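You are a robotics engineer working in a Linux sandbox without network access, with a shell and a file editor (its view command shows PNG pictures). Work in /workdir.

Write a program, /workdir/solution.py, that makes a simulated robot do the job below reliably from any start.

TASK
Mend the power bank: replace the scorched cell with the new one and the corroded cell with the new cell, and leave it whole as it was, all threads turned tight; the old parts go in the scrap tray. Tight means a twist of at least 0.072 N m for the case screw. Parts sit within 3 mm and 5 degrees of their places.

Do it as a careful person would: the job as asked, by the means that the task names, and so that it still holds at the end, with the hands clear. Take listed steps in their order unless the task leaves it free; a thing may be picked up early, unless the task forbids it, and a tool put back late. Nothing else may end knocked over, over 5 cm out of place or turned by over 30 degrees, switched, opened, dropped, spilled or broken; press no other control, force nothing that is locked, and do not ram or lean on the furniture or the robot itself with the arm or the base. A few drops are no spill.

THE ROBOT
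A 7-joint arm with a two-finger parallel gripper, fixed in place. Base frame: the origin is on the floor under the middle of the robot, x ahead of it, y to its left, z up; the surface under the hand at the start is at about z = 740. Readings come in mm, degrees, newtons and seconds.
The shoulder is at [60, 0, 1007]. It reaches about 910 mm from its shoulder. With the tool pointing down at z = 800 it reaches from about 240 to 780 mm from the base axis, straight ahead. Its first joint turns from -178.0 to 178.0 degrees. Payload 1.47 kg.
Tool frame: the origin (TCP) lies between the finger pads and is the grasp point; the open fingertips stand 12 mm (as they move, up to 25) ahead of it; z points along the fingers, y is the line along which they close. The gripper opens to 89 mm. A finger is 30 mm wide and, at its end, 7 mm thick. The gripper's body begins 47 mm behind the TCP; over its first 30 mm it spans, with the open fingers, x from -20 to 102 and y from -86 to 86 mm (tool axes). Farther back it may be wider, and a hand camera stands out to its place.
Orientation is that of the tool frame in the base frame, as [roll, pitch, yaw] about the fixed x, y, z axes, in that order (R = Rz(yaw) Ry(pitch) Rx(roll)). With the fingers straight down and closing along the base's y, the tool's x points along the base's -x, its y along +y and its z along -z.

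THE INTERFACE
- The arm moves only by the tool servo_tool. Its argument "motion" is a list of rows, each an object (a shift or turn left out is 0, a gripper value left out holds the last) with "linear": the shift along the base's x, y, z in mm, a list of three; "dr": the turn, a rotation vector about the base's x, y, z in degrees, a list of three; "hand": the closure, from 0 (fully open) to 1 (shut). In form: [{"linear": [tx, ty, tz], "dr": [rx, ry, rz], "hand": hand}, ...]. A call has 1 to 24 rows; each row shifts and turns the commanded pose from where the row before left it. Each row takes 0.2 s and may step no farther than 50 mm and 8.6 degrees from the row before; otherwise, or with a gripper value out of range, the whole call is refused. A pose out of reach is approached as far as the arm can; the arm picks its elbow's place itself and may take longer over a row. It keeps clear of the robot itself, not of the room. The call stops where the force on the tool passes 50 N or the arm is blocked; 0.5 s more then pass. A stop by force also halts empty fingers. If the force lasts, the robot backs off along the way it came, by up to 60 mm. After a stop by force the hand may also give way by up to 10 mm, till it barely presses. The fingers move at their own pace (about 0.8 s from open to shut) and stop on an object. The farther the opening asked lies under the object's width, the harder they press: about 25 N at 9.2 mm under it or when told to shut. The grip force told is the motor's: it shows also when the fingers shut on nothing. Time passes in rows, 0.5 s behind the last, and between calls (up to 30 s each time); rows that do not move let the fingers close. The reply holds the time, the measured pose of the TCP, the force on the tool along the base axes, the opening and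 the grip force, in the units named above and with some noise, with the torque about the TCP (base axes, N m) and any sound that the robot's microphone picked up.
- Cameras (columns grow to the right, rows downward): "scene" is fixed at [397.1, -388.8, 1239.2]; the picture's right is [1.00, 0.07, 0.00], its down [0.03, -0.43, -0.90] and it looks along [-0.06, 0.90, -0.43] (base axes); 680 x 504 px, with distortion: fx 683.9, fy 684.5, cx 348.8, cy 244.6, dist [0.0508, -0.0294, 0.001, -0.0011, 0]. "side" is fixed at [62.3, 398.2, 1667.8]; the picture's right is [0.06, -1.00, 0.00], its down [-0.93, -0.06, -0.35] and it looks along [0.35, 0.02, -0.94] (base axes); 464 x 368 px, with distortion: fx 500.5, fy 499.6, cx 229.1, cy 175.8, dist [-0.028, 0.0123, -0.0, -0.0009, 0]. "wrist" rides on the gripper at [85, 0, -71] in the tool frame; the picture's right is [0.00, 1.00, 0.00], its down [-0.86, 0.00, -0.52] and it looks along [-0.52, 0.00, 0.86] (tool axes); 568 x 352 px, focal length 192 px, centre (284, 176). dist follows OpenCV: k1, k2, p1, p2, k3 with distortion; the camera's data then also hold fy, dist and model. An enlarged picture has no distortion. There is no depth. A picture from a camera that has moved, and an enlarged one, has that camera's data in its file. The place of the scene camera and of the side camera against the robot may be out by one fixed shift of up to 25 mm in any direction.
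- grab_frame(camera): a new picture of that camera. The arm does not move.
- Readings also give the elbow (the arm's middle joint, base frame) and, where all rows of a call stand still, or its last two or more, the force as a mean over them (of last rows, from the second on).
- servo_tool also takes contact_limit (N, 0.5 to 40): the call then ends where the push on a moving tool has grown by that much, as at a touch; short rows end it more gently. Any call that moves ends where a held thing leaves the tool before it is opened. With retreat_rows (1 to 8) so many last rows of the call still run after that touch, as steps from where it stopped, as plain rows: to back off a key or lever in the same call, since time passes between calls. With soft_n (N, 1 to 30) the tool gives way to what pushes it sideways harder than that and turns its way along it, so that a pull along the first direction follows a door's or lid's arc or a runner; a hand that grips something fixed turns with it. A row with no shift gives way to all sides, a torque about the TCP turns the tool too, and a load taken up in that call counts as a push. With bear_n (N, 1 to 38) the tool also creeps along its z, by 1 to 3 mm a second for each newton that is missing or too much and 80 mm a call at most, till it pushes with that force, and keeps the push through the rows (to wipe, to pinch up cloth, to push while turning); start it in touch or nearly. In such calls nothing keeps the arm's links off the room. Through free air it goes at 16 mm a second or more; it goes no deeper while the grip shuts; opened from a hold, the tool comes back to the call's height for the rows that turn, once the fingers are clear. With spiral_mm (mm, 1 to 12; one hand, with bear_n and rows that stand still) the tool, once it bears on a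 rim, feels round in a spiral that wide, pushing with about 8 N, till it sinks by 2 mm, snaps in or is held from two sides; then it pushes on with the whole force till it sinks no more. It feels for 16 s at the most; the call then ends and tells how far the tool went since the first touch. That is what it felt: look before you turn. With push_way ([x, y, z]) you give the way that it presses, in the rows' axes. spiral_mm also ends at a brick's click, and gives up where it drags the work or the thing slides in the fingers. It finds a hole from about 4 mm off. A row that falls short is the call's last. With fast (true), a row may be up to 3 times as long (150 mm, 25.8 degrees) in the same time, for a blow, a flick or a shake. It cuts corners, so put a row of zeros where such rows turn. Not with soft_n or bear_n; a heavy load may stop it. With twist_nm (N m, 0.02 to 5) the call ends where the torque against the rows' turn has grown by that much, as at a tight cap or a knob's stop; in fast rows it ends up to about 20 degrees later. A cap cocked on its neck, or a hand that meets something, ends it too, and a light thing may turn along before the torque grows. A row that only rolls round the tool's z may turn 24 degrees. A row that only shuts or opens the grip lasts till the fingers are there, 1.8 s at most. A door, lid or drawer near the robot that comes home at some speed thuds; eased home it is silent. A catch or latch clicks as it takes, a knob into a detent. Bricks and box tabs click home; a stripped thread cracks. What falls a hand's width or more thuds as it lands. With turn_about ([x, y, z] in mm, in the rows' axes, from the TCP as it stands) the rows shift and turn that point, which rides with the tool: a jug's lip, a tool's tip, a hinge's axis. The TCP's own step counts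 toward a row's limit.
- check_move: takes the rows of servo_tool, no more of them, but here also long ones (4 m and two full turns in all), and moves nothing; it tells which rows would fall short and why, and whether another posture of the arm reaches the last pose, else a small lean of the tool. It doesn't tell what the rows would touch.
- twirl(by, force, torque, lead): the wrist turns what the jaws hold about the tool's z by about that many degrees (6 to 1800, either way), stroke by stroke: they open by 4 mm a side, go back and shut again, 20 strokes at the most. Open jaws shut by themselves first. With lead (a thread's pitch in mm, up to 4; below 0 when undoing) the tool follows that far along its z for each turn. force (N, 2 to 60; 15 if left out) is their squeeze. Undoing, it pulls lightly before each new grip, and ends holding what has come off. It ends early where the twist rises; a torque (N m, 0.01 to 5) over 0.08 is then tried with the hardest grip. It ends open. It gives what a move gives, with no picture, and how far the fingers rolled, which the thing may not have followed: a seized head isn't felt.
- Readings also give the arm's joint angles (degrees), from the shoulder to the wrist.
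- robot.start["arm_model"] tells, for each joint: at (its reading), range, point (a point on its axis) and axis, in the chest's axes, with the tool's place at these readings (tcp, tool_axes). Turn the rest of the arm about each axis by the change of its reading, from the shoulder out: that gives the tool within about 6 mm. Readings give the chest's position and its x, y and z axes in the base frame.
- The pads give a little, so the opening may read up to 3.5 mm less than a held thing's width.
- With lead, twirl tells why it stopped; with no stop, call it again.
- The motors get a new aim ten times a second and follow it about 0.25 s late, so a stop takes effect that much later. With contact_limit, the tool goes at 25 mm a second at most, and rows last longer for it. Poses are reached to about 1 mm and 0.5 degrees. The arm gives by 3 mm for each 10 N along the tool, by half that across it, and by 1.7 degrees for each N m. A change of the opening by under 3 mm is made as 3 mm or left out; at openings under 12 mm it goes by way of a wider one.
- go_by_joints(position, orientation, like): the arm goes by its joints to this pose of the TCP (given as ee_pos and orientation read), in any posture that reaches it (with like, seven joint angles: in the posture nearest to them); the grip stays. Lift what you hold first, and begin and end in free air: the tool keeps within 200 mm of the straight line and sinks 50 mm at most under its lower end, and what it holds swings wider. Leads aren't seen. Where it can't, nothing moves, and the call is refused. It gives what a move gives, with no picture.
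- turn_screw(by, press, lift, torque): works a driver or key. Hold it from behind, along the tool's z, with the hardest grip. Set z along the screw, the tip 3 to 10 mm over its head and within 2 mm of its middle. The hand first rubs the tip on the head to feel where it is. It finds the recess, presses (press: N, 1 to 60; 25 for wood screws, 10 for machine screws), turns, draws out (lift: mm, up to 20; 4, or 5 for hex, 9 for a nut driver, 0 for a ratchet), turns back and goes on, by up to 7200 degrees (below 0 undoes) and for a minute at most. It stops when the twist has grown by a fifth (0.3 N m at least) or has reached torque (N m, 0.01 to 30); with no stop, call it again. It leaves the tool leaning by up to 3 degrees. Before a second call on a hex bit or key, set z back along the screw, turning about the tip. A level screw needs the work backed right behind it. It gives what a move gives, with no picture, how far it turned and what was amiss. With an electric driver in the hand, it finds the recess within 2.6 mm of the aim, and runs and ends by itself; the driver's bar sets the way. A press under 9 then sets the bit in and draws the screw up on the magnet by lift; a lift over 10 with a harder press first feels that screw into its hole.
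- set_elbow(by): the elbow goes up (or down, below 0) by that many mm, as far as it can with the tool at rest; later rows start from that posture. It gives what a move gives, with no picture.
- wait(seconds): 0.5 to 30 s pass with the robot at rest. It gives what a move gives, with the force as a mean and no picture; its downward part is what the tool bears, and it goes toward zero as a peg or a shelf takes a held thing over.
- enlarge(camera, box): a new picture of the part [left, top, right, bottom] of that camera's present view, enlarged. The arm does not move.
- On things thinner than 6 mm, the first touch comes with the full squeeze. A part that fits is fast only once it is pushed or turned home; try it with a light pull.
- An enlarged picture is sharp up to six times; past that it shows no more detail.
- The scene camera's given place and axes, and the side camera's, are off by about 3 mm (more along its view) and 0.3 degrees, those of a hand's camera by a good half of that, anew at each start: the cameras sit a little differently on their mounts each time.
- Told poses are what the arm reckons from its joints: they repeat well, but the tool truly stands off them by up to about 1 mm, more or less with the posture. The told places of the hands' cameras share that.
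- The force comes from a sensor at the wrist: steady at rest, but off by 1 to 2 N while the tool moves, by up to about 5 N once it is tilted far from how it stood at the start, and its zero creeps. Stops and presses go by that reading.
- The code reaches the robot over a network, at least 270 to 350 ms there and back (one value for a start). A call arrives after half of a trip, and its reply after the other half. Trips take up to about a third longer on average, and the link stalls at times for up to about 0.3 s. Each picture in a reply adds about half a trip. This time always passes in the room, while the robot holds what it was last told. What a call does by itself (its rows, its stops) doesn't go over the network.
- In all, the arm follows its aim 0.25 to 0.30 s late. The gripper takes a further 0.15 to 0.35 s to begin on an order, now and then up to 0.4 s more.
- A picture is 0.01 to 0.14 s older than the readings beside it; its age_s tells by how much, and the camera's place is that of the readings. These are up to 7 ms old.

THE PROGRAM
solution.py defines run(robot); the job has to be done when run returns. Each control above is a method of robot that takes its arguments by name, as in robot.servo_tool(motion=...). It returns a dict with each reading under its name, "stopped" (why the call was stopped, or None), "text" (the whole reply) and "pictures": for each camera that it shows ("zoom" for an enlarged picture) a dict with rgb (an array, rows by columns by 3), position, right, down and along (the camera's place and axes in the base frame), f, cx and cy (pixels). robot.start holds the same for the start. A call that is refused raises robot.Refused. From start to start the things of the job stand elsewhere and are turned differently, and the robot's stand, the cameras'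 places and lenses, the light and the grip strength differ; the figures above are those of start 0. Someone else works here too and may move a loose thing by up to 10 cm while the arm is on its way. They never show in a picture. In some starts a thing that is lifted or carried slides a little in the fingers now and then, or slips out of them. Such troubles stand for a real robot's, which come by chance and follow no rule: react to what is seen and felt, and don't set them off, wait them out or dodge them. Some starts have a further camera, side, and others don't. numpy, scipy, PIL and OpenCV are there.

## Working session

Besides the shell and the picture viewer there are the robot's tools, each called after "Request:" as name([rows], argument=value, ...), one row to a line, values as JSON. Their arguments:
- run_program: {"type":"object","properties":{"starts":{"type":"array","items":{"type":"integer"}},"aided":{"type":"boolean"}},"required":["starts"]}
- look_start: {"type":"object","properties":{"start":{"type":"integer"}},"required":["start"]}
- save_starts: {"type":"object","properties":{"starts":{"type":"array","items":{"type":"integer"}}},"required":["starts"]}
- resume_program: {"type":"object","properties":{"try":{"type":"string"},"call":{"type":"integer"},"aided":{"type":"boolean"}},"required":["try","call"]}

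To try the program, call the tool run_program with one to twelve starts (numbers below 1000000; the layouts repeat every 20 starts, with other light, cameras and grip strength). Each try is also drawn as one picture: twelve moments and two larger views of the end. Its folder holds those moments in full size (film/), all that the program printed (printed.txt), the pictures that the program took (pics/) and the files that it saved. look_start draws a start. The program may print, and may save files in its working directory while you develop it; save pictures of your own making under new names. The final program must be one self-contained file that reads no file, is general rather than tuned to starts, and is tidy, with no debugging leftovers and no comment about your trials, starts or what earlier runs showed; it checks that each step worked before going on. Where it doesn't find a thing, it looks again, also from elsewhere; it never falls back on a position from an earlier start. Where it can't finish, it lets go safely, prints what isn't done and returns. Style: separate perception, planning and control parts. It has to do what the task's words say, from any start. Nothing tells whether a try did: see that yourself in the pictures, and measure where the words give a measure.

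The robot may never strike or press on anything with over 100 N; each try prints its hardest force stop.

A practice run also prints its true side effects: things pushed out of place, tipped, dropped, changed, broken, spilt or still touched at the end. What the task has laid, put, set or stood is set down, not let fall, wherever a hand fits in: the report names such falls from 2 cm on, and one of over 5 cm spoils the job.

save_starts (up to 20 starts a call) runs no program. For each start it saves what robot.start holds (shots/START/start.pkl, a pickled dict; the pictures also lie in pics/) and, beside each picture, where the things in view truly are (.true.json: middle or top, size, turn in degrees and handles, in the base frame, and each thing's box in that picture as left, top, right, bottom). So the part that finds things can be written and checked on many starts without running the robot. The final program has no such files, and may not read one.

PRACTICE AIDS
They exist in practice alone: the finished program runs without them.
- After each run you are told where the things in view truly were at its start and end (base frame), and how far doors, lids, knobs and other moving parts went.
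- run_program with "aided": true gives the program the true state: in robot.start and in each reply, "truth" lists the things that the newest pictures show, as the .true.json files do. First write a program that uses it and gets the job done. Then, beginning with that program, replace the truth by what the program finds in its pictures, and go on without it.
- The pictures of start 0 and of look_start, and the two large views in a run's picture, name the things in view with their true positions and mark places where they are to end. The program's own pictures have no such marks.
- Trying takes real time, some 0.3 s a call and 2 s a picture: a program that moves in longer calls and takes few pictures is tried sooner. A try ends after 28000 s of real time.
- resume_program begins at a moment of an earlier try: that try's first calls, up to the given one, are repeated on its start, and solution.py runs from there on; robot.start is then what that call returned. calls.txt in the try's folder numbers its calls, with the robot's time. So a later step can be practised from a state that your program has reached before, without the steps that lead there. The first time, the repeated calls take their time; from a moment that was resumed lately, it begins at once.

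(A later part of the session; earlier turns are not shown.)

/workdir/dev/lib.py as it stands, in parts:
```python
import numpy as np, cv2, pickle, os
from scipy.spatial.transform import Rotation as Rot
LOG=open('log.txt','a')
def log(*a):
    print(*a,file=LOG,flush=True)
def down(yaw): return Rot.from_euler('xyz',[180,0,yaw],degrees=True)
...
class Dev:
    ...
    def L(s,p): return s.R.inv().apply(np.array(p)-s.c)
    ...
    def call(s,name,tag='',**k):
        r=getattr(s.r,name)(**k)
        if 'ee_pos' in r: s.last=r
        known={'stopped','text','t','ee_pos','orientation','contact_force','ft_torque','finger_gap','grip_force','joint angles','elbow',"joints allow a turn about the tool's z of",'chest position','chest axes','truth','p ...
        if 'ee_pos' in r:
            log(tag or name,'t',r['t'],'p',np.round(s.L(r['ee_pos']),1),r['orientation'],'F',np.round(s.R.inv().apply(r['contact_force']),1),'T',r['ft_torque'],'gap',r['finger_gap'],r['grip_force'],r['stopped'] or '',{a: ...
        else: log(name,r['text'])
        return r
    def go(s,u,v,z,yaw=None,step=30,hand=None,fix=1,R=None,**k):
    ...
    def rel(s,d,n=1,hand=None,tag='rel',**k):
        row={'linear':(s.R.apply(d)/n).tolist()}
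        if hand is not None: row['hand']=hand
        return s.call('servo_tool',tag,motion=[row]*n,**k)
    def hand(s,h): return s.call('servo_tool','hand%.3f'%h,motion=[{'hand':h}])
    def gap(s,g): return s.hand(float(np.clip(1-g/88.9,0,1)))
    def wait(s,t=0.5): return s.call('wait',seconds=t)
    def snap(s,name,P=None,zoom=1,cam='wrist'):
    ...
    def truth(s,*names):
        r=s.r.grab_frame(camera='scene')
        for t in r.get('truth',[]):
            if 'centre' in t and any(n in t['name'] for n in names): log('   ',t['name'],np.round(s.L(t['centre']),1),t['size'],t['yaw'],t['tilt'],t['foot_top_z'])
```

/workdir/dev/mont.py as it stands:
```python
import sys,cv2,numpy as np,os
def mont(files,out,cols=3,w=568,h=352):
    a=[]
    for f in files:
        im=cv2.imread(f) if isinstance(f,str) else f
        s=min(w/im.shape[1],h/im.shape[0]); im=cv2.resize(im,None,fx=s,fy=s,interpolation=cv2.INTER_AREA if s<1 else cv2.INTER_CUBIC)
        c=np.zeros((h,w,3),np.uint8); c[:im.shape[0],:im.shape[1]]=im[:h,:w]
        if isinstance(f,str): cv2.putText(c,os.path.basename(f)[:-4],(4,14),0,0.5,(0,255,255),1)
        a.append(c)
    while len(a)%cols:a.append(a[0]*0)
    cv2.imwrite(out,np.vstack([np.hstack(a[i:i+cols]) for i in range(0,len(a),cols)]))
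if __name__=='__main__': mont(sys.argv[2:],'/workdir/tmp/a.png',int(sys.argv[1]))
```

Request:
run_program(starts=[0], aided=true)

```text
start 0: the program ran to its end; ended at 88 s after 64 calls; force stops 0; side effects: none; picture: runs/003_start0/film.png
truly, at the start (base frame, mm): lower case middle [378.0, 364.0, 789.0], turned -45.0 degrees; circuit board middle [378.0, 364.0, 824.0], turned -45.0 degrees; top cover middle [378.0, 364.0, 808.0], turned -45.0 degrees; cell middle [514.0, 189.0, 776.0], turned -45.0 degrees; cell middle [557.0, 146.0, 776.0], turned -45.0 degrees; case screw middle [336.0, 406.0, 833.0], turned -45.0 degrees; case screw middle [420.0, 322.0, 833.0], turned -45.0 degrees; scrap tray top [215.0, 542.0, 742.0], turned -50.0 degrees; stubby screwdriver middle [578.0, 214.0, 792.0], turned -3.0 degrees; leaflet middle [504.0, 634.0, 873.0], turned -46.0 degrees; scrap tray middle [215.0, 542.0, 755.0], turned -50.0 degrees
truly, at the end (base frame, mm): lower case middle [379.0, 364.0, 789.0], turned -45.0 degrees; circuit board middle [379.0, 364.0, 824.0], turned -45.0 degrees; top cover middle [379.0, 364.0, 808.0], turned -45.0 degrees; cell middle [514.0, 189.0, 776.0], turned -45.0 degrees; cell middle [557.0, 146.0, 776.0], turned -45.0 degrees; case screw middle [336.0, 406.0, 833.0], turned -45.0 degrees; case screw middle [421.0, 322.0, 833.0], turned -45.0 degrees; scrap tray top [215.0, 542.0, 742.0], turned -50.0 degrees; stubby screwdriver middle [578.0, 214.0, 792.0], turned -3.0 degrees; insulating tape middle [916.0, 392.0, 749.0], turned -57.0 degrees
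```

```bash
cd /workdir/runs/003_start0; grep -v '^go' log.txt; grep '^go' log.txt | head -12; python3 ../../dev/mont.py 3 a0.png a1.png a2.png g50.png g16.png g0.png a3.png a4.png g32.png
```

```text
hand0.000 t 14.4 p [5.000e-01 4.000e-01 8.805e+02] [180.0, 0.1, 45.0] F [ 0.1  0.2 -0.2] T [-0.02, 0.04, 0.0] gap 88.9 0.0  {'mean force': [0.21, 0.14, -0.24]}
hand0.213 t 15.9 p [5.000e-01 4.000e-01 8.806e+02] [180.0, 0.1, 45.0] F [ 0.1  0.3 -0.3] T [-0.03, 0.05, 0.0] gap 69.8 0.1  {'mean force': [0.2, 0.15, -0.24]}
hand0.438 t 17.4 p [5.000e-01 4.000e-01 8.806e+02] [180.0, 0.1, 45.0] F [-0.   0.3 -0.2] T [-0.04, 0.04, 0.0] gap 49.9 0.1  {'mean force': [0.17, 0.18, -0.23]}
hand0.550 t 19.3 p [5.000e-01 4.000e-01 8.806e+02] [180.0, 0.1, 45.0] F [-0.   0.3 -0.2] T [-0.04, 0.04, 0.0] gap 40.2 0.0  {'mean force': [0.18, 0.19, -0.22]}
hand0.640 t 20.8 p [5.000e-01 4.000e-01 8.806e+02] [180.0, 0.1, 45.0] F [-0.1  0.3 -0.1] T [-0.04, 0.02, 0.0] gap 32.0 0.0  {'mean force': [0.15, 0.19, -0.22]}
hand0.730 t 22.5 p [5.000e-01 4.000e-01 8.806e+02] [180.0, 0.1, 45.0] F [-0.   0.3 -0.2] T [-0.03, 0.03, 0.0] gap 24.2 0.1  {'mean force': [0.15, 0.22, -0.22]}
rel t 28.3 p [0.000e+00 7.000e-01 8.612e+02] [-180.0, 0.3, 45.0] F [-0.1 -0.   1.1] T [-0.02, 0.0, 0.01] gap 24.2 0.1 stopped in row 14: the force on the tool changed by as much as was asked; the commanded pose now lies on the row's line, as far along as the tool got {'stopped in row 14': "the force on the tool changed by as much as was asked; the commanded pose now lies on the row's line, as far along as the tool got"}
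wait t 29.6 p [0.000e+00 7.000e-01 8.612e+02] [-180.0, 0.3, 45.0] F [-0.1 -0.1  0.8] T [-0.03, 0.01, 0.01] gap 24.2 0.0  {'mean force': [-0.16, 0.02, 0.82]}
hand0.820 t 33.1 p [2.000e-01 2.000e-01 8.798e+02] [-179.7, 0.1, 45.0] F [-0.   0.1  0. ] T [-0.02, 0.03, 0.0] gap 16.0 0.1  {'mean force': [0.09, 0.04, 0.05]}
rel t 39.0 p [4.000e-01 0.000e+00 8.612e+02] [-180.0, -0.3, 45.0] F [-0.1  0.3  0.5] T [-0.06, 0.02, 0.01] gap 16.0 0.0 stopped in row 12: the force on the tool changed by as much as was asked; the commanded pose now lies on the row's line, as far along as the tool got {'stopped in row 12': "the force on the tool changed by as much as was asked; the commanded pose now lies on the row's line, as far along as the tool got"}
wait t 40.4 p [4.000e-01 0.000e+00 8.612e+02] [-180.0, -0.3, 45.0] F [-0.2  0.2  0.2] T [-0.06, 0.01, 0.0] gap 16.0 0.0  {'mean force': [0.05, 0.25, 0.3]}
hand0.865 t 44.0 p [-1.000e-01  1.000e-01  8.807e+02] [179.6, 0.0, 45.0] F [-0.2  0.2  0. ] T [-0.05, 0.0, 0.0] gap 12.1 0.0  {'mean force': [-0.03, 0.34, 0.07]}
rel t 50.0 p [-1.00e-01  1.00e-01  8.61e+02] [-180.0, 0.3, 45.0] F [-0.1 -0.   1.1] T [-0.03, 0.01, 0.0] gap 12.1 0.1 stopped in row 15: the force on the tool changed by as much as was asked; the commanded pose now lies on the row's line, as far along as the tool got {'stopped in row 15': "the force on the tool changed by as much as was asked; the commanded pose now lies on the row's line, as far along as the tool got"}
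wait t 51.3 p [-2.00e-01  2.00e-01  8.61e+02] [-180.0, 0.3, 45.0] F [-0.1 -0.1  0.7] T [-0.03, 0.01, 0.01] gap 12.1 0.1  {'mean force': [-0.19, 0.0, 0.86]}
hand0.899 t 55.0 p [-5.000e-01  5.000e-01  8.804e+02] [-179.7, 0.0, 45.0] F [-0.1  0.3  0.1] T [-0.05, 0.02, 0.0] gap 9.0 0.0  {'mean force': [0.04, 0.25, 0.05]}
rel t 60.5 p [-0.000e+00  3.000e-01  8.611e+02] [-179.7, -0.1, 45.1] F [-0.4 -0.1  0.8] T [-0.06, -0.03, 0.01] gap 9.0 0.2 stopped in row 13: the force on the tool changed by as much as was asked; the commanded pose now lies on the row's line, as far along as the tool got {'stopped in row 13': "the force on the tool changed by as much as was asked; the commanded pose now lies on the row's line, as far along as the tool got"}
wait t 61.9 p [-0.000e+00  3.000e-01  8.611e+02] [-179.7, -0.1, 45.1] F [-0.2 -0.1  0.4] T [-0.05, 0.0, 0.0] gap 9.0 0.0  {'mean force': [-0.29, 0.17, 0.44]}
hand1.000 t 65.5 p [-3.0e-01  7.0e-01  8.8e+02] [180.0, 0.1, 45.0] F [-0.1  0.1  0.1] T [-0.04, 0.01, 0.0] gap 0.0 20.1  {'mean force': [0.04, 0.24, 0.12]}
rel t 72.2 p [  0.    0.9 860.4] [-179.7, -0.2, 45.0] F [0.  0.  0.7] T [-0.01, 0.03, 0.0] gap 0.0 18.8 stopped in row 16: the force on the tool changed by as much as was asked; the commanded pose now lies on the row's line, as far along as the tool got {'stopped in row 16': "the force on the tool changed by as much as was asked; the commanded pose now lies on the row's line, as far along as the tool got"}
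wait t 73.5 p [1.000e-01 1.000e+00 8.604e+02] [-179.7, -0.2, 45.0] F [-0.1 -0.1  0.5] T [-0.03, 0.02, 0.0] gap 0.0 19.1  {'mean force': [-0.04, -0.03, 0.5]}
hand0.820 t 77.0 p [0.000e+00 8.000e-01 8.799e+02] [180.0, 0.1, 45.0] F [-0.1 -0.1  0.1] T [-0.02, -0.01, 0.01] gap 16.0 0.1  {'mean force': [-0.13, 0.01, 0.15]}
go t 1.9 p [-2.000e-01 -2.000e-01  9.603e+02] [-180.0, 0.1, 134.9] F [ 0.2 -0.1  0.2] T [0.03, 0.01, 0.01] gap 88.9 0.0  
go t 3.0 p [-0.000e+00 -3.000e-01  9.598e+02] [180.0, 0.1, 135.1] F [-0.1 -0.2  0. ] T [0.01, -0.02, 0.0] gap 88.9 0.0  
go t 4.7 p [-5.000e-01  5.000e-01  9.003e+02] [-180.0, -0.2, 135.1] F [-0.1  0.1  0.1] T [-0.02, 0.0, 0.0] gap 88.9 0.0  
go t 5.7 p [ 7.000e-01 -3.000e-01  8.999e+02] [179.9, -0.2, 135.1] F [-0.2 -0.1 -0.2] T [-0.01, -0.03, -0.01] gap 88.9 0.1  
go t 7.7 p [-5.950e+01  1.000e-01  8.839e+02] [-179.7, 0.2, 134.9] F [-0.3 -0.   0.2] T [-0.02, -0.03, 0.0] gap 88.9 0.1  
go t 8.8 p [-5.950e+01 -2.000e-01  8.853e+02] [179.8, 0.1, 134.9] F [-0.   0.3  0.1] T [-0.03, 0.03, 0.0] gap 88.9 0.2  
go t 12.3 p [-2.000e-01 -3.000e-01  8.797e+02] [180.0, 0.1, 44.8] F [-0.   0.3 -0.1] T [-0.03, 0.03, 0.01] gap 88.9 0.1  
go t 13.4 p [5.000e-01 6.000e-01 8.808e+02] [180.0, 0.1, 45.0] F [ 0.1  0.2 -0.3] T [-0.02, 0.03, 0.01] gap 88.9 0.1  
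go t 23.6 p [-8.000e-01 -5.000e-01  8.661e+02] [-180.0, -0.4, 45.0] F [-0.3 -0.1  0. ] T [-0.03, -0.03, 0.0] gap 24.2 0.1  
go t 24.6 p [1.000e-01 3.000e-01 8.656e+02] [-180.0, 0.3, 45.0] F [-0.1  0.1  0.1] T [-0.01, -0.01, 0.0] gap 24.2 0.0  
go t 30.6 p [ 0.000e+00 -2.000e-01  8.799e+02] [-180.0, -0.3, 45.0] F [-0.1 -0.1  0.5] T [-0.02, -0.02, 0.0] gap 24.2 0.0  
go t 31.7 p [1.000e-01 2.000e-01 8.798e+02] [-180.0, -0.3, 45.0] F [-0.   0.1  0.3] T [-0.02, 0.01, 0.0] gap 24.2 0.0  
```

View /workdir/tmp/a.png

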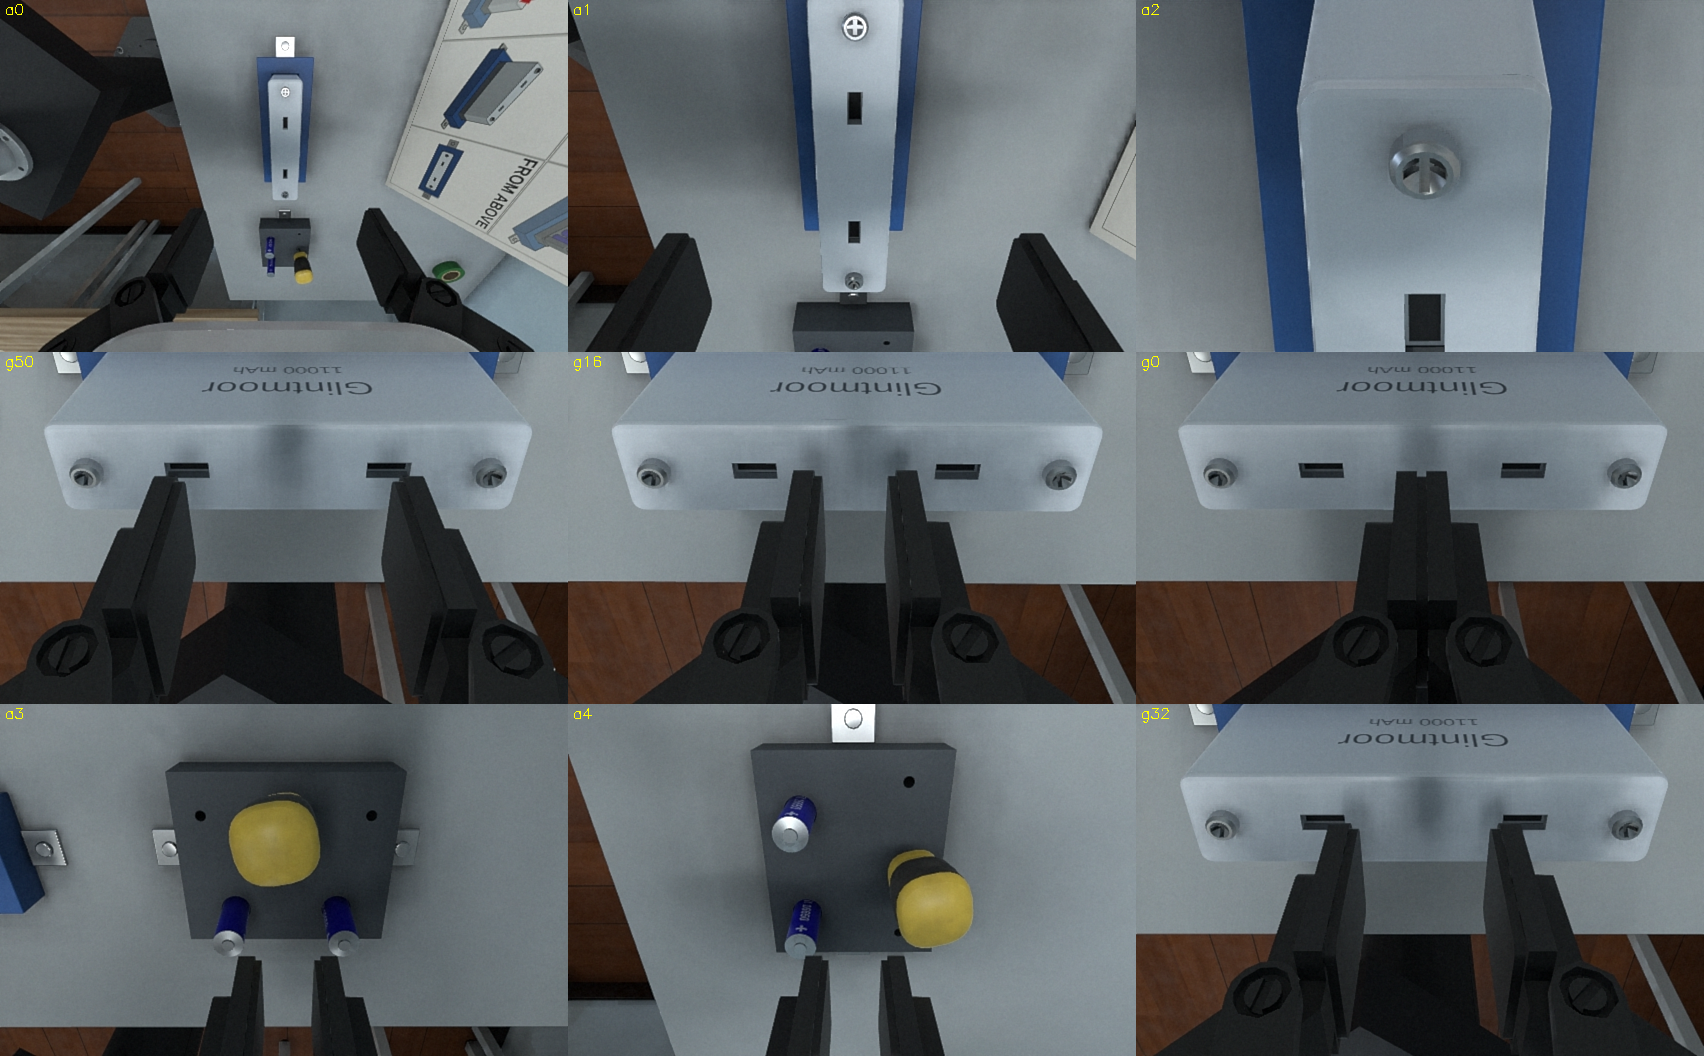

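```bash
cd /workdir; sed -i 's/^import numpy as np, cv2, pickle, os/import numpy as np, cv2, pickle, os\nnp.set_printoptions(suppress=True)/' dev/lib.py
python3 - <<'E'
s=open('dev/lib.py').read()
s=s.replace("{a:b for a,b in r.items() if a not in known} or ''","{a:b for a,b in r.items() if a not in known and not a.startswith('stopped')} or ''").replace("r['stopped'] or ''","(r['stopped'] or '')[:110]")
open('dev/lib.py','w').write(s)
E
cat > solution.py <<'E'
import sys; sys.path.insert(0,'/workdir/dev')
from lib import *
def run(robot):
    d=Dev(robot,(378.3,364.16),-45)
    d.go(-59.5,0,900,180,hand=0.8)
    d.go(-59.5,0,868,180); d.snap('a0',(-59.5,0,840),6)
    d.go(-59.5,0,862,180,step=3); d.snap('a1',(-59.5,0,840),6)
    for i in range(4):
        r=d.call('twirl',by=-720,force=40,lead=-0.8); log(r['text'])
        d.snap('b%d'%i,(-59.5,0,840),6); d.truth('screw')
E
```

```text
(no output)
```

Request:
run_program(starts=[0], aided=true)

```text
start 0: the program ran to its end; ended at 247 s after 20 calls; force stops 0; side effects: pb screw0 is still touched; picture: runs/004_start0/film.png
truly, at the start (base frame, mm): lower case middle [378.0, 364.0, 789.0], turned -45.0 degrees; circuit board middle [378.0, 364.0, 824.0], turned -45.0 degrees; top cover middle [378.0, 364.0, 808.0], turned -45.0 degrees; cell middle [514.0, 189.0, 776.0], turned -45.0 degrees; cell middle [557.0, 146.0, 776.0], turned -45.0 degrees; case screw middle [336.0, 406.0, 833.0], turned -45.0 degrees; case screw middle [420.0, 322.0, 833.0], turned -45.0 degrees; scrap tray top [215.0, 542.0, 742.0], turned -50.0 degrees; stubby screwdriver middle [578.0, 214.0, 792.0], turned -3.0 degrees; leaflet middle [504.0, 634.0, 873.0], turned -46.0 degrees; scrap tray middle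 [215.0, 542.0, 755.0], turned -50.0 degrees
truly, at the end (base frame, mm): lower case middle [378.0, 364.0, 789.0], turned -45.0 degrees; circuit board middle [378.0, 364.0, 824.0], turned -45.0 degrees; top cover middle [378.0, 364.0, 808.0], turned -45.0 degrees; cell middle [514.0, 189.0, 776.0], turned -45.0 degrees; cell middle [557.0, 146.0, 776.0], turned -45.0 degrees; case screw middle [336.0, 405.0, 843.0], turned 43.0 degrees; case screw middle [420.0, 322.0, 833.0], turned -45.0 degrees; scrap tray top [215.0, 542.0, 742.0], turned -50.0 degrees; scrap tray middle [215.0, 542.0, 755.0], turned -50.0 degrees; leaflet middle [504.0, 634.0, 873.0], turned -46.0 degrees; stubby screwdriver middle [578.0, 214.0, 792.0], turned -3.0 degrees
```

```bash
cd /workdir/runs/004_start0; grep -E '^(go|twirl|    )' log.txt; python3 ../../dev/mont.py 3 a0.png a1.png b0.png b1.png b2.png b3.png
```

```text
go t 1.9 p [-60.   -0.1 899.7] [179.9, 0.0, 134.6] F [0.2 0.1 0.4] T [0.03, 0.04, 0.0] gap 17.9 0.0  
go t 3.0 p [-59.6  -0.3 899.7] [179.9, 0.0, 135.2] F [-0.1 -0.1  0. ] T [0.0, -0.02, -0.01] gap 17.9 0.0  
go t 4.2 p [-58.6   0.5 868.4] [180.0, 0.0, 135.2] F [-0.1  0.4  0. ] T [-0.04, 0.04, 0.0] gap 17.9 0.1  
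go t 5.2 p [-60.2  -0.  868.4] [180.0, 0.0, 135.2] F [-0.   0.3 -0.1] T [-0.03, 0.03, 0.01] gap 17.9 0.0  
go t 7.2 p [-59.3  -0.1 861.3] [-180.0, 0.0, 134.7] F [-0.1 -0.1 -0.2] T [0.0, -0.03, 0.0] gap 17.9 0.1  
go t 8.2 p [-59.2  -0.5 862.7] [-180.0, 0.0, 135.2] F [-0.2 -0.1  0. ] T [-0.03, -0.02, 0.01] gap 17.9 0.1  
twirl t 96.0 p [-58.9  -0.7 863.1] [-179.6, 0.2, 107.2] F [-0.3  0.4  0.1] T [-0.08, 0.02, 0.01] gap 12.9 0.0  {'mean force': [-0.02, 0.5, 0.01], 'fingers rolled': -680.0, 'strokes': 7}
    case screw [-59.5  -0.3 834. ] [9.0, 9.0, 14.0] -89.0 0 [827.0, 841.0]
    case screw [ 59.3  -0.3 833. ] [9.0, 9.0, 14.0] -45.0 0 [826.0, 840.0]
    stubby screwdriver [247.4  35.  792. ] [95.0, 36.0, 33.0] -3.0 88 [743.0, 841.0]
twirl t 164.6 p [-59.3  -0.5 864.4] [-179.9, -0.4, -149.9] F [-0.2  0.4 -0.2] T [-0.08, 0.01, 0.01] gap 14.8 0.1  {'mean force': [-0.06, 0.48, -0.39], 'fingers rolled': -686.0, 'strokes': 6}
    case screw [-59.5  -0.3 836. ] [9.0, 9.0, 14.0] -175.0 0 [829.0, 843.0]
    case screw [ 59.3  -0.3 833. ] [9.0, 9.0, 14.0] -45.0 0 [826.0, 840.0]
    stubby screwdriver [247.4  35.  792. ] [95.0, 36.0, 33.0] -3.0 88 [743.0, 841.0]
twirl t 227.8 p [-59.8  -0.1 866.8] [-179.0, -0.5, -149.3] F [-0.   0.3  0.1] T [-0.03, 0.04, 0.01] gap 14.8 0.1  {'mean force': [0.18, 0.25, -0.05], 'fingers rolled': -720.0, 'strokes': 5}
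    case screw [-59.5  -0.3 837. ] [9.0, 9.0, 14.0] -177.0 0 [830.0, 844.0]
    case screw [ 59.3  -0.3 833. ] [9.0, 9.0, 14.0] -45.0 0 [826.0, 840.0]
    stubby screwdriver [247.4  35.  792. ] [95.0, 36.0, 33.0] -3.0 88 [743.0, 841.0]
twirl t 246.3 p [-59.3   0.2 872.3] [-179.4, -1.0, -109.2] F [-0.1 -0.   0.4] T [-0.01, -0.02, 0.01] gap 9.0 24.9 it has come off its thread and is still held {'fingers rolled': -220.0, 'strokes': 2}
    case screw [-58.8  -1.  843. ] [9.0, 9.0, 14.0] 43.0 2 [836.0, 850.0]
    case screw [ 59.3  -0.3 833. ] [9.0, 9.0, 14.0] -45.0 0 [826.0, 840.0]
    stubby screwdriver [247.4  35.  792. ] [95.0, 36.0, 33.0] -3.0 88 [743.0, 841.0]
```

View /workdir/tmp/a.png

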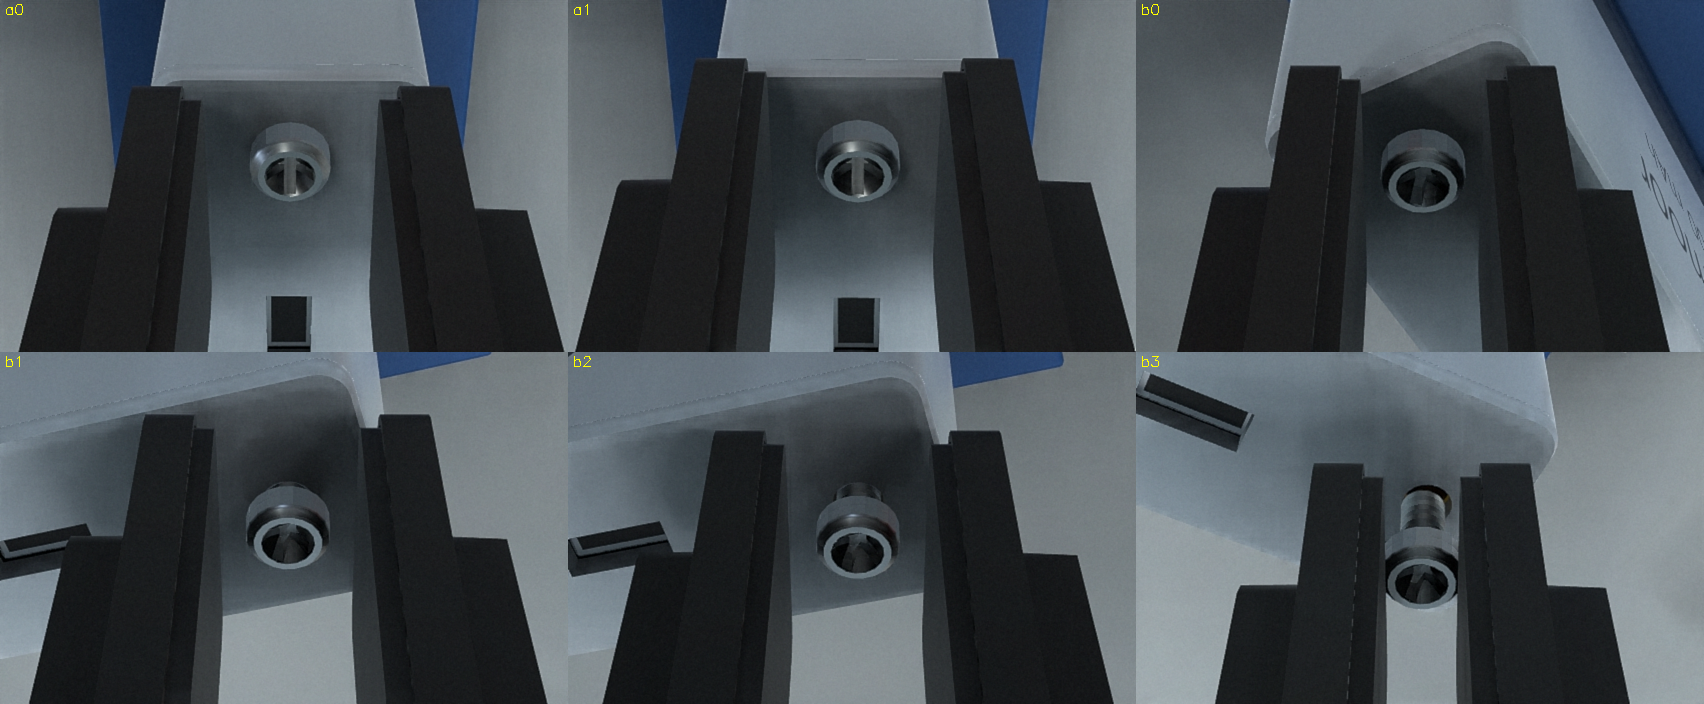

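```bash
cd /workdir; cat > solution.py <<'E'
import sys; sys.path.insert(0,'/workdir/dev')
from lib import *
def run(robot):
    d=Dev(robot,(378.3,364.16),-45)
    d.go(0,0,900,180,hand=0.8,fix=0)
    c=np.array([0,0,900.])
    def st(v,n=1,**k):
        c[:]+=v
        r=d.r.servo_tool(motion=[{'linear':(d.R.apply(v)/n).tolist()}]*n,**k); d.last=r
        log(np.round(v,2),n,'err',np.round(d.L(d.pos)-c,2),np.round(d.R.inv().apply((d.rot*down(135).inv()).as_rotvec(degrees=True)),1),r['joint angles'])
    for i in range(2): st([0,0,0])
    for i in range(8): st([0.2,0,0])
    for i in range(8): st([-0.2,0,0])
    for i in range(6): st([0,0.2,0])
    for i in range(6): st([0,-0.2,0])
    for i in range(6): st([0,0,-0.3])
    for i in range(3): st([0,0,10]); st([0,0,-10])
    for i in range(3): st([0,0,10]); st([0,0,-10],10)
    for i in range(4): st([0,0,-3],6,contact_limit=3)
E
```

```text
(no output)
```

Request:
run_program(starts=[0])

```text
start 0: the program ran to its end; ended at 66 s after 53 calls; force stops 0; side effects: none; picture: runs/005_start0/film.png
truly, at the start (base frame, mm): lower case middle [378.0, 364.0, 789.0], turned -45.0 degrees; circuit board middle [378.0, 364.0, 824.0], turned -45.0 degrees; top cover middle [378.0, 364.0, 808.0], turned -45.0 degrees; cell middle [514.0, 189.0, 776.0], turned -45.0 degrees; cell middle [557.0, 146.0, 776.0], turned -45.0 degrees; case screw middle [336.0, 406.0, 833.0], turned -45.0 degrees; case screw middle [420.0, 322.0, 833.0], turned -45.0 degrees; scrap tray top [215.0, 542.0, 742.0], turned -50.0 degrees; stubby screwdriver middle [578.0, 214.0, 792.0], turned -3.0 degrees; leaflet middle [504.0, 634.0, 873.0], turned -46.0 degrees; scrap tray middle [215.0, 542.0, 755.0], turned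 -50.0 degrees
truly, at the end (base frame, mm): lower case middle [378.0, 364.0, 789.0], turned -45.0 degrees; circuit board middle [378.0, 364.0, 824.0], turned -45.0 degrees; top cover middle [378.0, 364.0, 808.0], turned -45.0 degrees; cell middle [514.0, 189.0, 776.0], turned -45.0 degrees; cell middle [557.0, 146.0, 776.0], turned -45.0 degrees; case screw middle [336.0, 406.0, 833.0], turned -45.0 degrees; case screw middle [420.0, 322.0, 833.0], turned -45.0 degrees; scrap tray top [215.0, 542.0, 742.0], turned -50.0 degrees; stubby screwdriver middle [578.0, 214.0, 792.0], turned -3.0 degrees; scrap tray middle [215.0, 542.0, 755.0], turned -50.0 degrees; leaflet middle [504.0, 634.0, 873.0], turned -46.0 degrees
```

```bash
cd /workdir; cat runs/005_start0/log.txt
```

```text
go t 1.9 p [ -0.4  -0.  900.9] [179.6, 0.0, 134.9] F [0.4 0.3 0.3] T [0.03, 0.06, 0.0] gap 17.9 0.0  
[0 0 0] 1 err [-0.31 -0.11 -0.1 ] [0.3 0.  0.1] [48.0, 6.8, 0.9, 120.5, -0.2, 52.4, -86.1]
[0 0 0] 1 err [-0.31 -0.11 -0.1 ] [0.3 0.  0.1] [48.0, 6.8, 0.9, 120.5, -0.2, 52.4, -86.1]
[0.2 0.  0. ] 1 err [-0.51 -0.11 -0.1 ] [0.3 0.  0.1] [48.0, 6.8, 0.9, 120.5, -0.2, 52.4, -86.1]
[0.2 0.  0. ] 1 err [-0.71 -0.11 -0.1 ] [0.3 0.  0.1] [48.0, 6.8, 0.9, 120.5, -0.2, 52.4, -86.1]
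[0.2 0.  0. ] 1 err [-0.91 -0.11 -0.1 ] [0.3 0.  0.1] [48.0, 6.8, 0.9, 120.5, -0.2, 52.4, -86.1]
[0.2 0.  0. ] 1 err [-1.11 -0.11 -0.1 ] [0.3 0.  0.1] [48.0, 6.8, 0.9, 120.5, -0.2, 52.4, -86.1]
[0.2 0.  0. ] 1 err [-1.31 -0.11 -0.1 ] [0.3 0.  0.1] [48.0, 6.8, 0.9, 120.5, -0.2, 52.4, -86.1]
[0.2 0.  0. ] 1 err [ 0.04 -0.11 -0.3 ] [0.3 0.  0.1] [47.9, 6.8, 0.8, 120.5, -0.1, 52.4, -86.3]
[0.2 0.  0. ] 1 err [-0.23 -0.18 -0.3 ] [0.3 0.  0.1] [47.9, 6.8, 0.8, 120.5, -0.1, 52.4, -86.2]
[0.2 0.  0. ] 1 err [-0.43 -0.18 -0.3 ] [0.3 0.  0.1] [47.9, 6.8, 0.8, 120.5, -0.1, 52.4, -86.2]
[-0.2  0.   0. ] 1 err [-0.3  -0.11 -0.3 ] [0.3 0.  0.1] [47.9, 6.8, 0.8, 120.5, -0.1, 52.4, -86.2]
[-0.2  0.   0. ] 1 err [-0.1  -0.11 -0.3 ] [0.3 0.  0.1] [47.9, 6.8, 0.8, 120.5, -0.1, 52.4, -86.2]
[-0.2  0.   0. ] 1 err [ 0.17 -0.18 -0.3 ] [0.3 0.  0.1] [47.9, 6.8, 0.8, 120.5, -0.1, 52.4, -86.2]
[-0.2  0.   0. ] 1 err [ 0.37 -0.18 -0.3 ] [0.3 0.  0.1] [47.9, 6.8, 0.8, 120.5, -0.1, 52.4, -86.2]
[-0.2  0.   0. ] 1 err [-1.05 -0.4  -0.1 ] [0.3 0.  0.1] [48.0, 6.8, 0.9, 120.5, -0.2, 52.4, -86.1]
[-0.2  0.   0. ] 1 err [-0.78 -0.33 -0.1 ] [0.3 0.  0.1] [48.0, 6.8, 0.9, 120.5, -0.2, 52.4, -86.1]
[-0.2  0.   0. ] 1 err [-0.51 -0.4  -0.1 ] [0.3 0.  0.1] [48.0, 6.8, 0.9, 120.5, -0.2, 52.4, -86.1]
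[-0.2  0.   0. ] 1 err [-0.31 -0.4  -0.1 ] [0.3 0.  0.1] [48.0, 6.8, 0.9, 120.5, -0.2, 52.4, -86.1]
[0.  0.2 0. ] 1 err [-0.38 -0.53 -0.1 ] [0.3 0.  0.1] [48.0, 6.8, 0.9, 120.5, -0.2, 52.4, -86.1]
[0.  0.2 0. ] 1 err [-0.38 -0.73 -0.1 ] [0.3 0.  0.1] [48.0, 6.8, 0.9, 120.5, -0.2, 52.4, -86.1]
[0.  0.2 0. ] 1 err [-0.31 -1.   -0.1 ] [0.3 0.  0.1] [48.0, 6.8, 0.9, 120.5, -0.2, 52.4, -86.1]
[0.  0.2 0. ] 1 err [-0.31 -1.2  -0.1 ] [0.3 0.  0.1] [48.0, 6.8, 0.9, 120.5, -0.2, 52.4, -86.1]
[0.  0.2 0. ] 1 err [-0.31 -1.4  -0.1 ] [0.3 0.  0.1] [48.0, 6.8, 0.9, 120.5, -0.2, 52.4, -86.1]
[0.  0.2 0. ] 1 err [-0.24 -0.68 -0.3 ] [0.3 0.  0.1] [48.0, 6.9, 0.9, 120.3, -0.2, 52.5, -86.1]
[ 0.  -0.2  0. ] 1 err [-0.24 -0.48 -0.1 ] [0.3 0.  0.1] [48.0, 6.9, 0.9, 120.3, -0.2, 52.5, -86.1]
[ 0.  -0.2  0. ] 1 err [-0.24 -0.28 -0.2 ] [0.3 0.  0.1] [48.0, 6.9, 0.9, 120.3, -0.2, 52.5, -86.1]
[ 0.  -0.2  0. ] 1 err [-0.24 -0.08 -0.2 ] [0.3 0.  0.1] [48.0, 6.9, 0.9, 120.3, -0.2, 52.5, -86.1]
[ 0.  -0.2  0. ] 1 err [-0.24  0.12 -0.2 ] [0.3 0.  0.1] [48.0, 6.9, 0.9, 120.3, -0.2, 52.5, -86.1]
[ 0.  -0.2  0. ] 1 err [-0.24  0.32 -0.2 ] [0.3 0.  0.1] [48.0, 6.9, 0.9, 120.3, -0.2, 52.5, -86.1]
[ 0.  -0.2  0. ] 1 err [-0.24  0.52 -0.2 ] [0.3 0.  0.1] [48.0, 6.9, 0.9, 120.3, -0.2, 52.5, -86.1]
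[ 0.   0.  -0.3] 1 err [-0.24  0.52  0.1 ] [0.3 0.  0.1] [48.0, 6.9, 0.9, 120.3, -0.2, 52.5, -86.1]
[ 0.   0.  -0.3] 1 err [-0.24  0.52 -0.7 ] [0.3 0.  0.1] [48.0, 7.0, 0.9, 120.4, -0.2, 52.3, -86.1]
[ 0.   0.  -0.3] 1 err [-0.24  0.52 -0.2 ] [0.3 0.  0.1] [48.0, 6.9, 0.9, 120.4, -0.2, 52.3, -86.1]
[ 0.   0.  -0.3] 1 err [-0.24  0.52 -0.  ] [0.3 0.  0.1] [48.0, 6.9, 0.9, 120.4, -0.2, 52.3, -86.1]
[ 0.   0.  -0.3] 1 err [-0.24  0.52  0.3 ] [0.3 0.  0.1] [48.0, 6.9, 0.9, 120.4, -0.2, 52.3, -86.1]
[ 0.   0.  -0.3] 1 err [-0.24  0.52 -0.4 ] [0.3 0.  0.1] [47.9, 7.0, 1.0, 120.5, -0.2, 52.2, -86.1]
[ 0  0 10] 1 err [-0.17  0.03  0.4 ] [0.4 0.  0.1] [47.8, 6.0, 1.1, 119.8, -0.2, 53.7, -86.1]
[  0   0 -10] 1 err [-0.24 -0.47 -0.3 ] [0.  0.  0.1] [47.8, 7.0, 1.1, 120.4, -0.2, 52.5, -86.1]
[ 0  0 10] 1 err [-0.17 -0.54  0.4 ] [0.1 0.  0.1] [47.7, 6.1, 1.2, 119.7, -0.2, 54.1, -86.1]
[  0   0 -10] 1 err [-0.24  0.24 -0.4 ] [0.  0.  0.1] [47.6, 7.2, 1.3, 120.2, -0.2, 52.5, -86.0]
[ 0  0 10] 1 err [-0.38 -0.33  0.2 ] [0.1 0.  0.1] [47.5, 6.2, 1.4, 119.6, -0.2, 54.0, -86.1]
[  0   0 -10] 1 err [-0.31  0.17  0.1 ] [0.  0.  0.1] [47.4, 7.1, 1.5, 120.2, -0.2, 52.6, -86.0]
[ 0  0 10] 1 err [-0.17 -0.68  0.3 ] [0.2 0.  0.1] [47.3, 6.1, 1.6, 119.7, -0.2, 54.0, -86.0]
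[  0   0 -10] 10 err [-0.38 -0.47  0.1 ] [0.1 0.  0.1] [47.3, 7.0, 1.6, 120.4, -0.3, 52.5, -86.0]
[ 0  0 10] 1 err [-0.45 -0.54 -0.1 ] [0.1 0.  0.1] [47.2, 6.2, 1.7, 119.7, -0.2, 54.1, -86.0]
[  0   0 -10] 10 err [-0.45 -0.4  -0.  ] [0.1 0.  0.1] [47.1, 7.0, 1.8, 120.4, -0.3, 52.5, -86.0]
[ 0  0 10] 1 err [-0.24 -0.33 -0.3 ] [ 0.1 -0.   0. ] [47.0, 6.2, 1.9, 119.7, -0.3, 54.0, -86.0]
[  0   0 -10] 10 err [-0.31 -0.25  0.2 ] [0.1 0.  0.1] [47.0, 7.0, 2.0, 120.4, -0.3, 52.5, -86.0]
[ 0  0 -3] 6 err [-0.31 -0.25 -0.2 ] [0.1 0.  0.1] [46.9, 7.3, 2.0, 120.6, -0.3, 52.0, -85.9]
[ 0  0 -3] 6 err [-0.17 -0.25 -0.2 ] [0.1 0.  0.1] [46.9, 7.5, 2.0, 120.9, -0.3, 51.5, -85.9]
[ 0  0 -3] 6 err [-0.31 -0.54 -0.5 ] [0.1 0.  0.1] [46.9, 7.8, 2.0, 121.1, -0.4, 51.0, -85.9]
[ 0  0 -3] 6 err [-0.24 -0.18  0.1 ] [0.1 0.  0.1] [46.9, 8.0, 2.1, 121.2, -0.4, 50.7, -85.9]
```

```bash
cd /workdir; cat runs/004_start0/calls.txt | tail -5; cat >> dev/lib.py <<'E'
def ray(pic,x,y):
    d=pic['along']+pic['right']*(x-pic['cx'])/pic['f']+pic['down']*(y-pic['cy'])/pic['f']
    return d/np.linalg.norm(d)
def hit(pic,x,y,z):
    d=ray(pic,x,y); return pic['position']+d*(z-pic['position'][2])/d[2]
def tri(obs):
    A=np.zeros((3,3));b=np.zeros(3)
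    for pic,x,y in obs:
        d=ray(pic,x,y);M=np.eye(3)-np.outer(d,d);A+=M;b+=M@pic['position']
    return np.linalg.solve(A,b)
def load(f): return pickle.load(open(f if f.endswith('.pkl') else f+'.pkl','rb'))
def L0(p): return np.round(Rot.from_euler('z',45,degrees=True).apply(np.array(p)-[378.3,364.16,0]),2)
E
sed -i "s/^LOG=open('log.txt','a')/LOG=open('log.txt' if '\/runs\/' in os.getcwd() and os.path.exists('.link') else '\/dev\/stdout','a')/" dev/lib.py
cd runs/003_start0; ls -a | head -4; python3 -c "
import sys; sys.path.insert(0,'/workdir/dev')
from lib import *
a,b=load('a3'),load('a4')
print(L0(tri([(a,200,816-704),(b,909-568,782-704)])),L0(tri([(a,371.5,816-704),(b,897-568,932-704)])))
for x,y in [(200,112),(371.5,112),(166,67),(406,66),(191,234),(381,234)]: print(L0(hit(a,x,y,774)))
"
```

```text
16 228.1 s enlarge
17 228.6 s grab_frame
18 246.3 s twirl
19 246.6 s enlarge
20 247.1 s grab_frame
.
..
a0.pkl
a0.png
[206.52  29.3  769.62] [297.22  28.82 768.27]
[208.04  30.01 774.  ]
[296.35  30.03 774.  ]
[194.09  51.91 774.  ]
[310.46  52.43 774.  ]
[193.79 -45.55 774.  ]
[311.14 -45.67 774.  ]
```

```bash
cd /workdir; cat > solution.py <<'E'
import sys; sys.path.insert(0,'/workdir/dev')
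from lib import *
def run(robot):
    d=Dev(robot,(378.3,364.16),-45)
    d.rel([0,0,-8],16,contact_limit=2); d.wait(); d.snap('a0',(-59.5,0,843),6); d.truth('case screw')
    d.gap(18); d.rel([0,0,20]); d.snap('a1',(-59.5,0,843),6); d.truth('case screw')
    d.go(-59.5,0,900,180)
    d.go(59.5,0,900,180)
    d.go(59.5,0,862,180,step=10)
    for i in range(3):
        r=d.call('twirl',by=-1800,force=40,lead=-0.8)
        d.truth('case screw')
        if 'come off' in r['text']: break
    d.snap('a2',(59.5,0,843),6)
    d.rel([0,0,-8],16,contact_limit=2); d.wait(); d.snap('a3',(59.5,0,843),6); d.truth('case screw')
    d.gap(18); d.rel([0,0,20]); d.snap('a4',(59.5,0,843),6); d.truth('case screw')
    d.go(59.5,0,900,180,hand=0.4)
    d.go(0,0,900,180); d.go(0,0,835,180); d.hand(1); d.snap('a5')
    d.rel([0,0,10],10,contact_limit=10); d.wait(); d.truth('case screw','cover','lower','board')
E
```

```text
(no output)
```

Request:
resume_program(try="004_start0", call=18, aided=true)

```text
start 0: the program ran to its end; ended at 485 s after 40 calls; force stops 0; side effects: pb hood is still touched; picture: runs/006_start0/film.png
truly, at the start (base frame, mm): lower case middle [378.0, 364.0, 789.0], turned -45.0 degrees; circuit board middle [378.0, 364.0, 824.0], turned -45.0 degrees; top cover middle [378.0, 364.0, 808.0], turned -45.0 degrees; cell middle [514.0, 189.0, 776.0], turned -45.0 degrees; cell middle [557.0, 146.0, 776.0], turned -45.0 degrees; case screw middle [336.0, 406.0, 833.0], turned -45.0 degrees; case screw middle [420.0, 322.0, 833.0], turned -45.0 degrees; scrap tray top [215.0, 542.0, 742.0], turned -50.0 degrees; stubby screwdriver middle [578.0, 214.0, 792.0], turned -3.0 degrees; leaflet middle [504.0, 634.0, 873.0], turned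 -46.0 degrees; scrap tray middle [215.0, 542.0, 755.0], turned -50.0 degrees
truly, at the end (base frame, mm): lower case middle [379.0, 364.0, 793.0], turned -45.0 degrees; circuit board middle [378.0, 364.0, 828.0], turned -45.0 degrees; top cover middle [379.0, 364.0, 816.0], turned -45.0 degrees; cell middle [514.0, 189.0, 776.0], turned -45.0 degrees; cell middle [557.0, 146.0, 776.0], turned -45.0 degrees; case screw middle [337.0, 406.0, 841.0], turned 43.0 degrees; case screw middle [421.0, 322.0, 841.0], turned 39.0 degrees; scrap tray top [215.0, 542.0, 742.0], turned -50.0 degrees; stubby screwdriver middle [578.0, 214.0, 792.0], turned -3.0 degrees; scrap tray middle [215.0, 542.0, 755.0], turned -50.0 degrees; leaflet middle [504.0, 634.0, 873.0], turned -46.0 degrees
```

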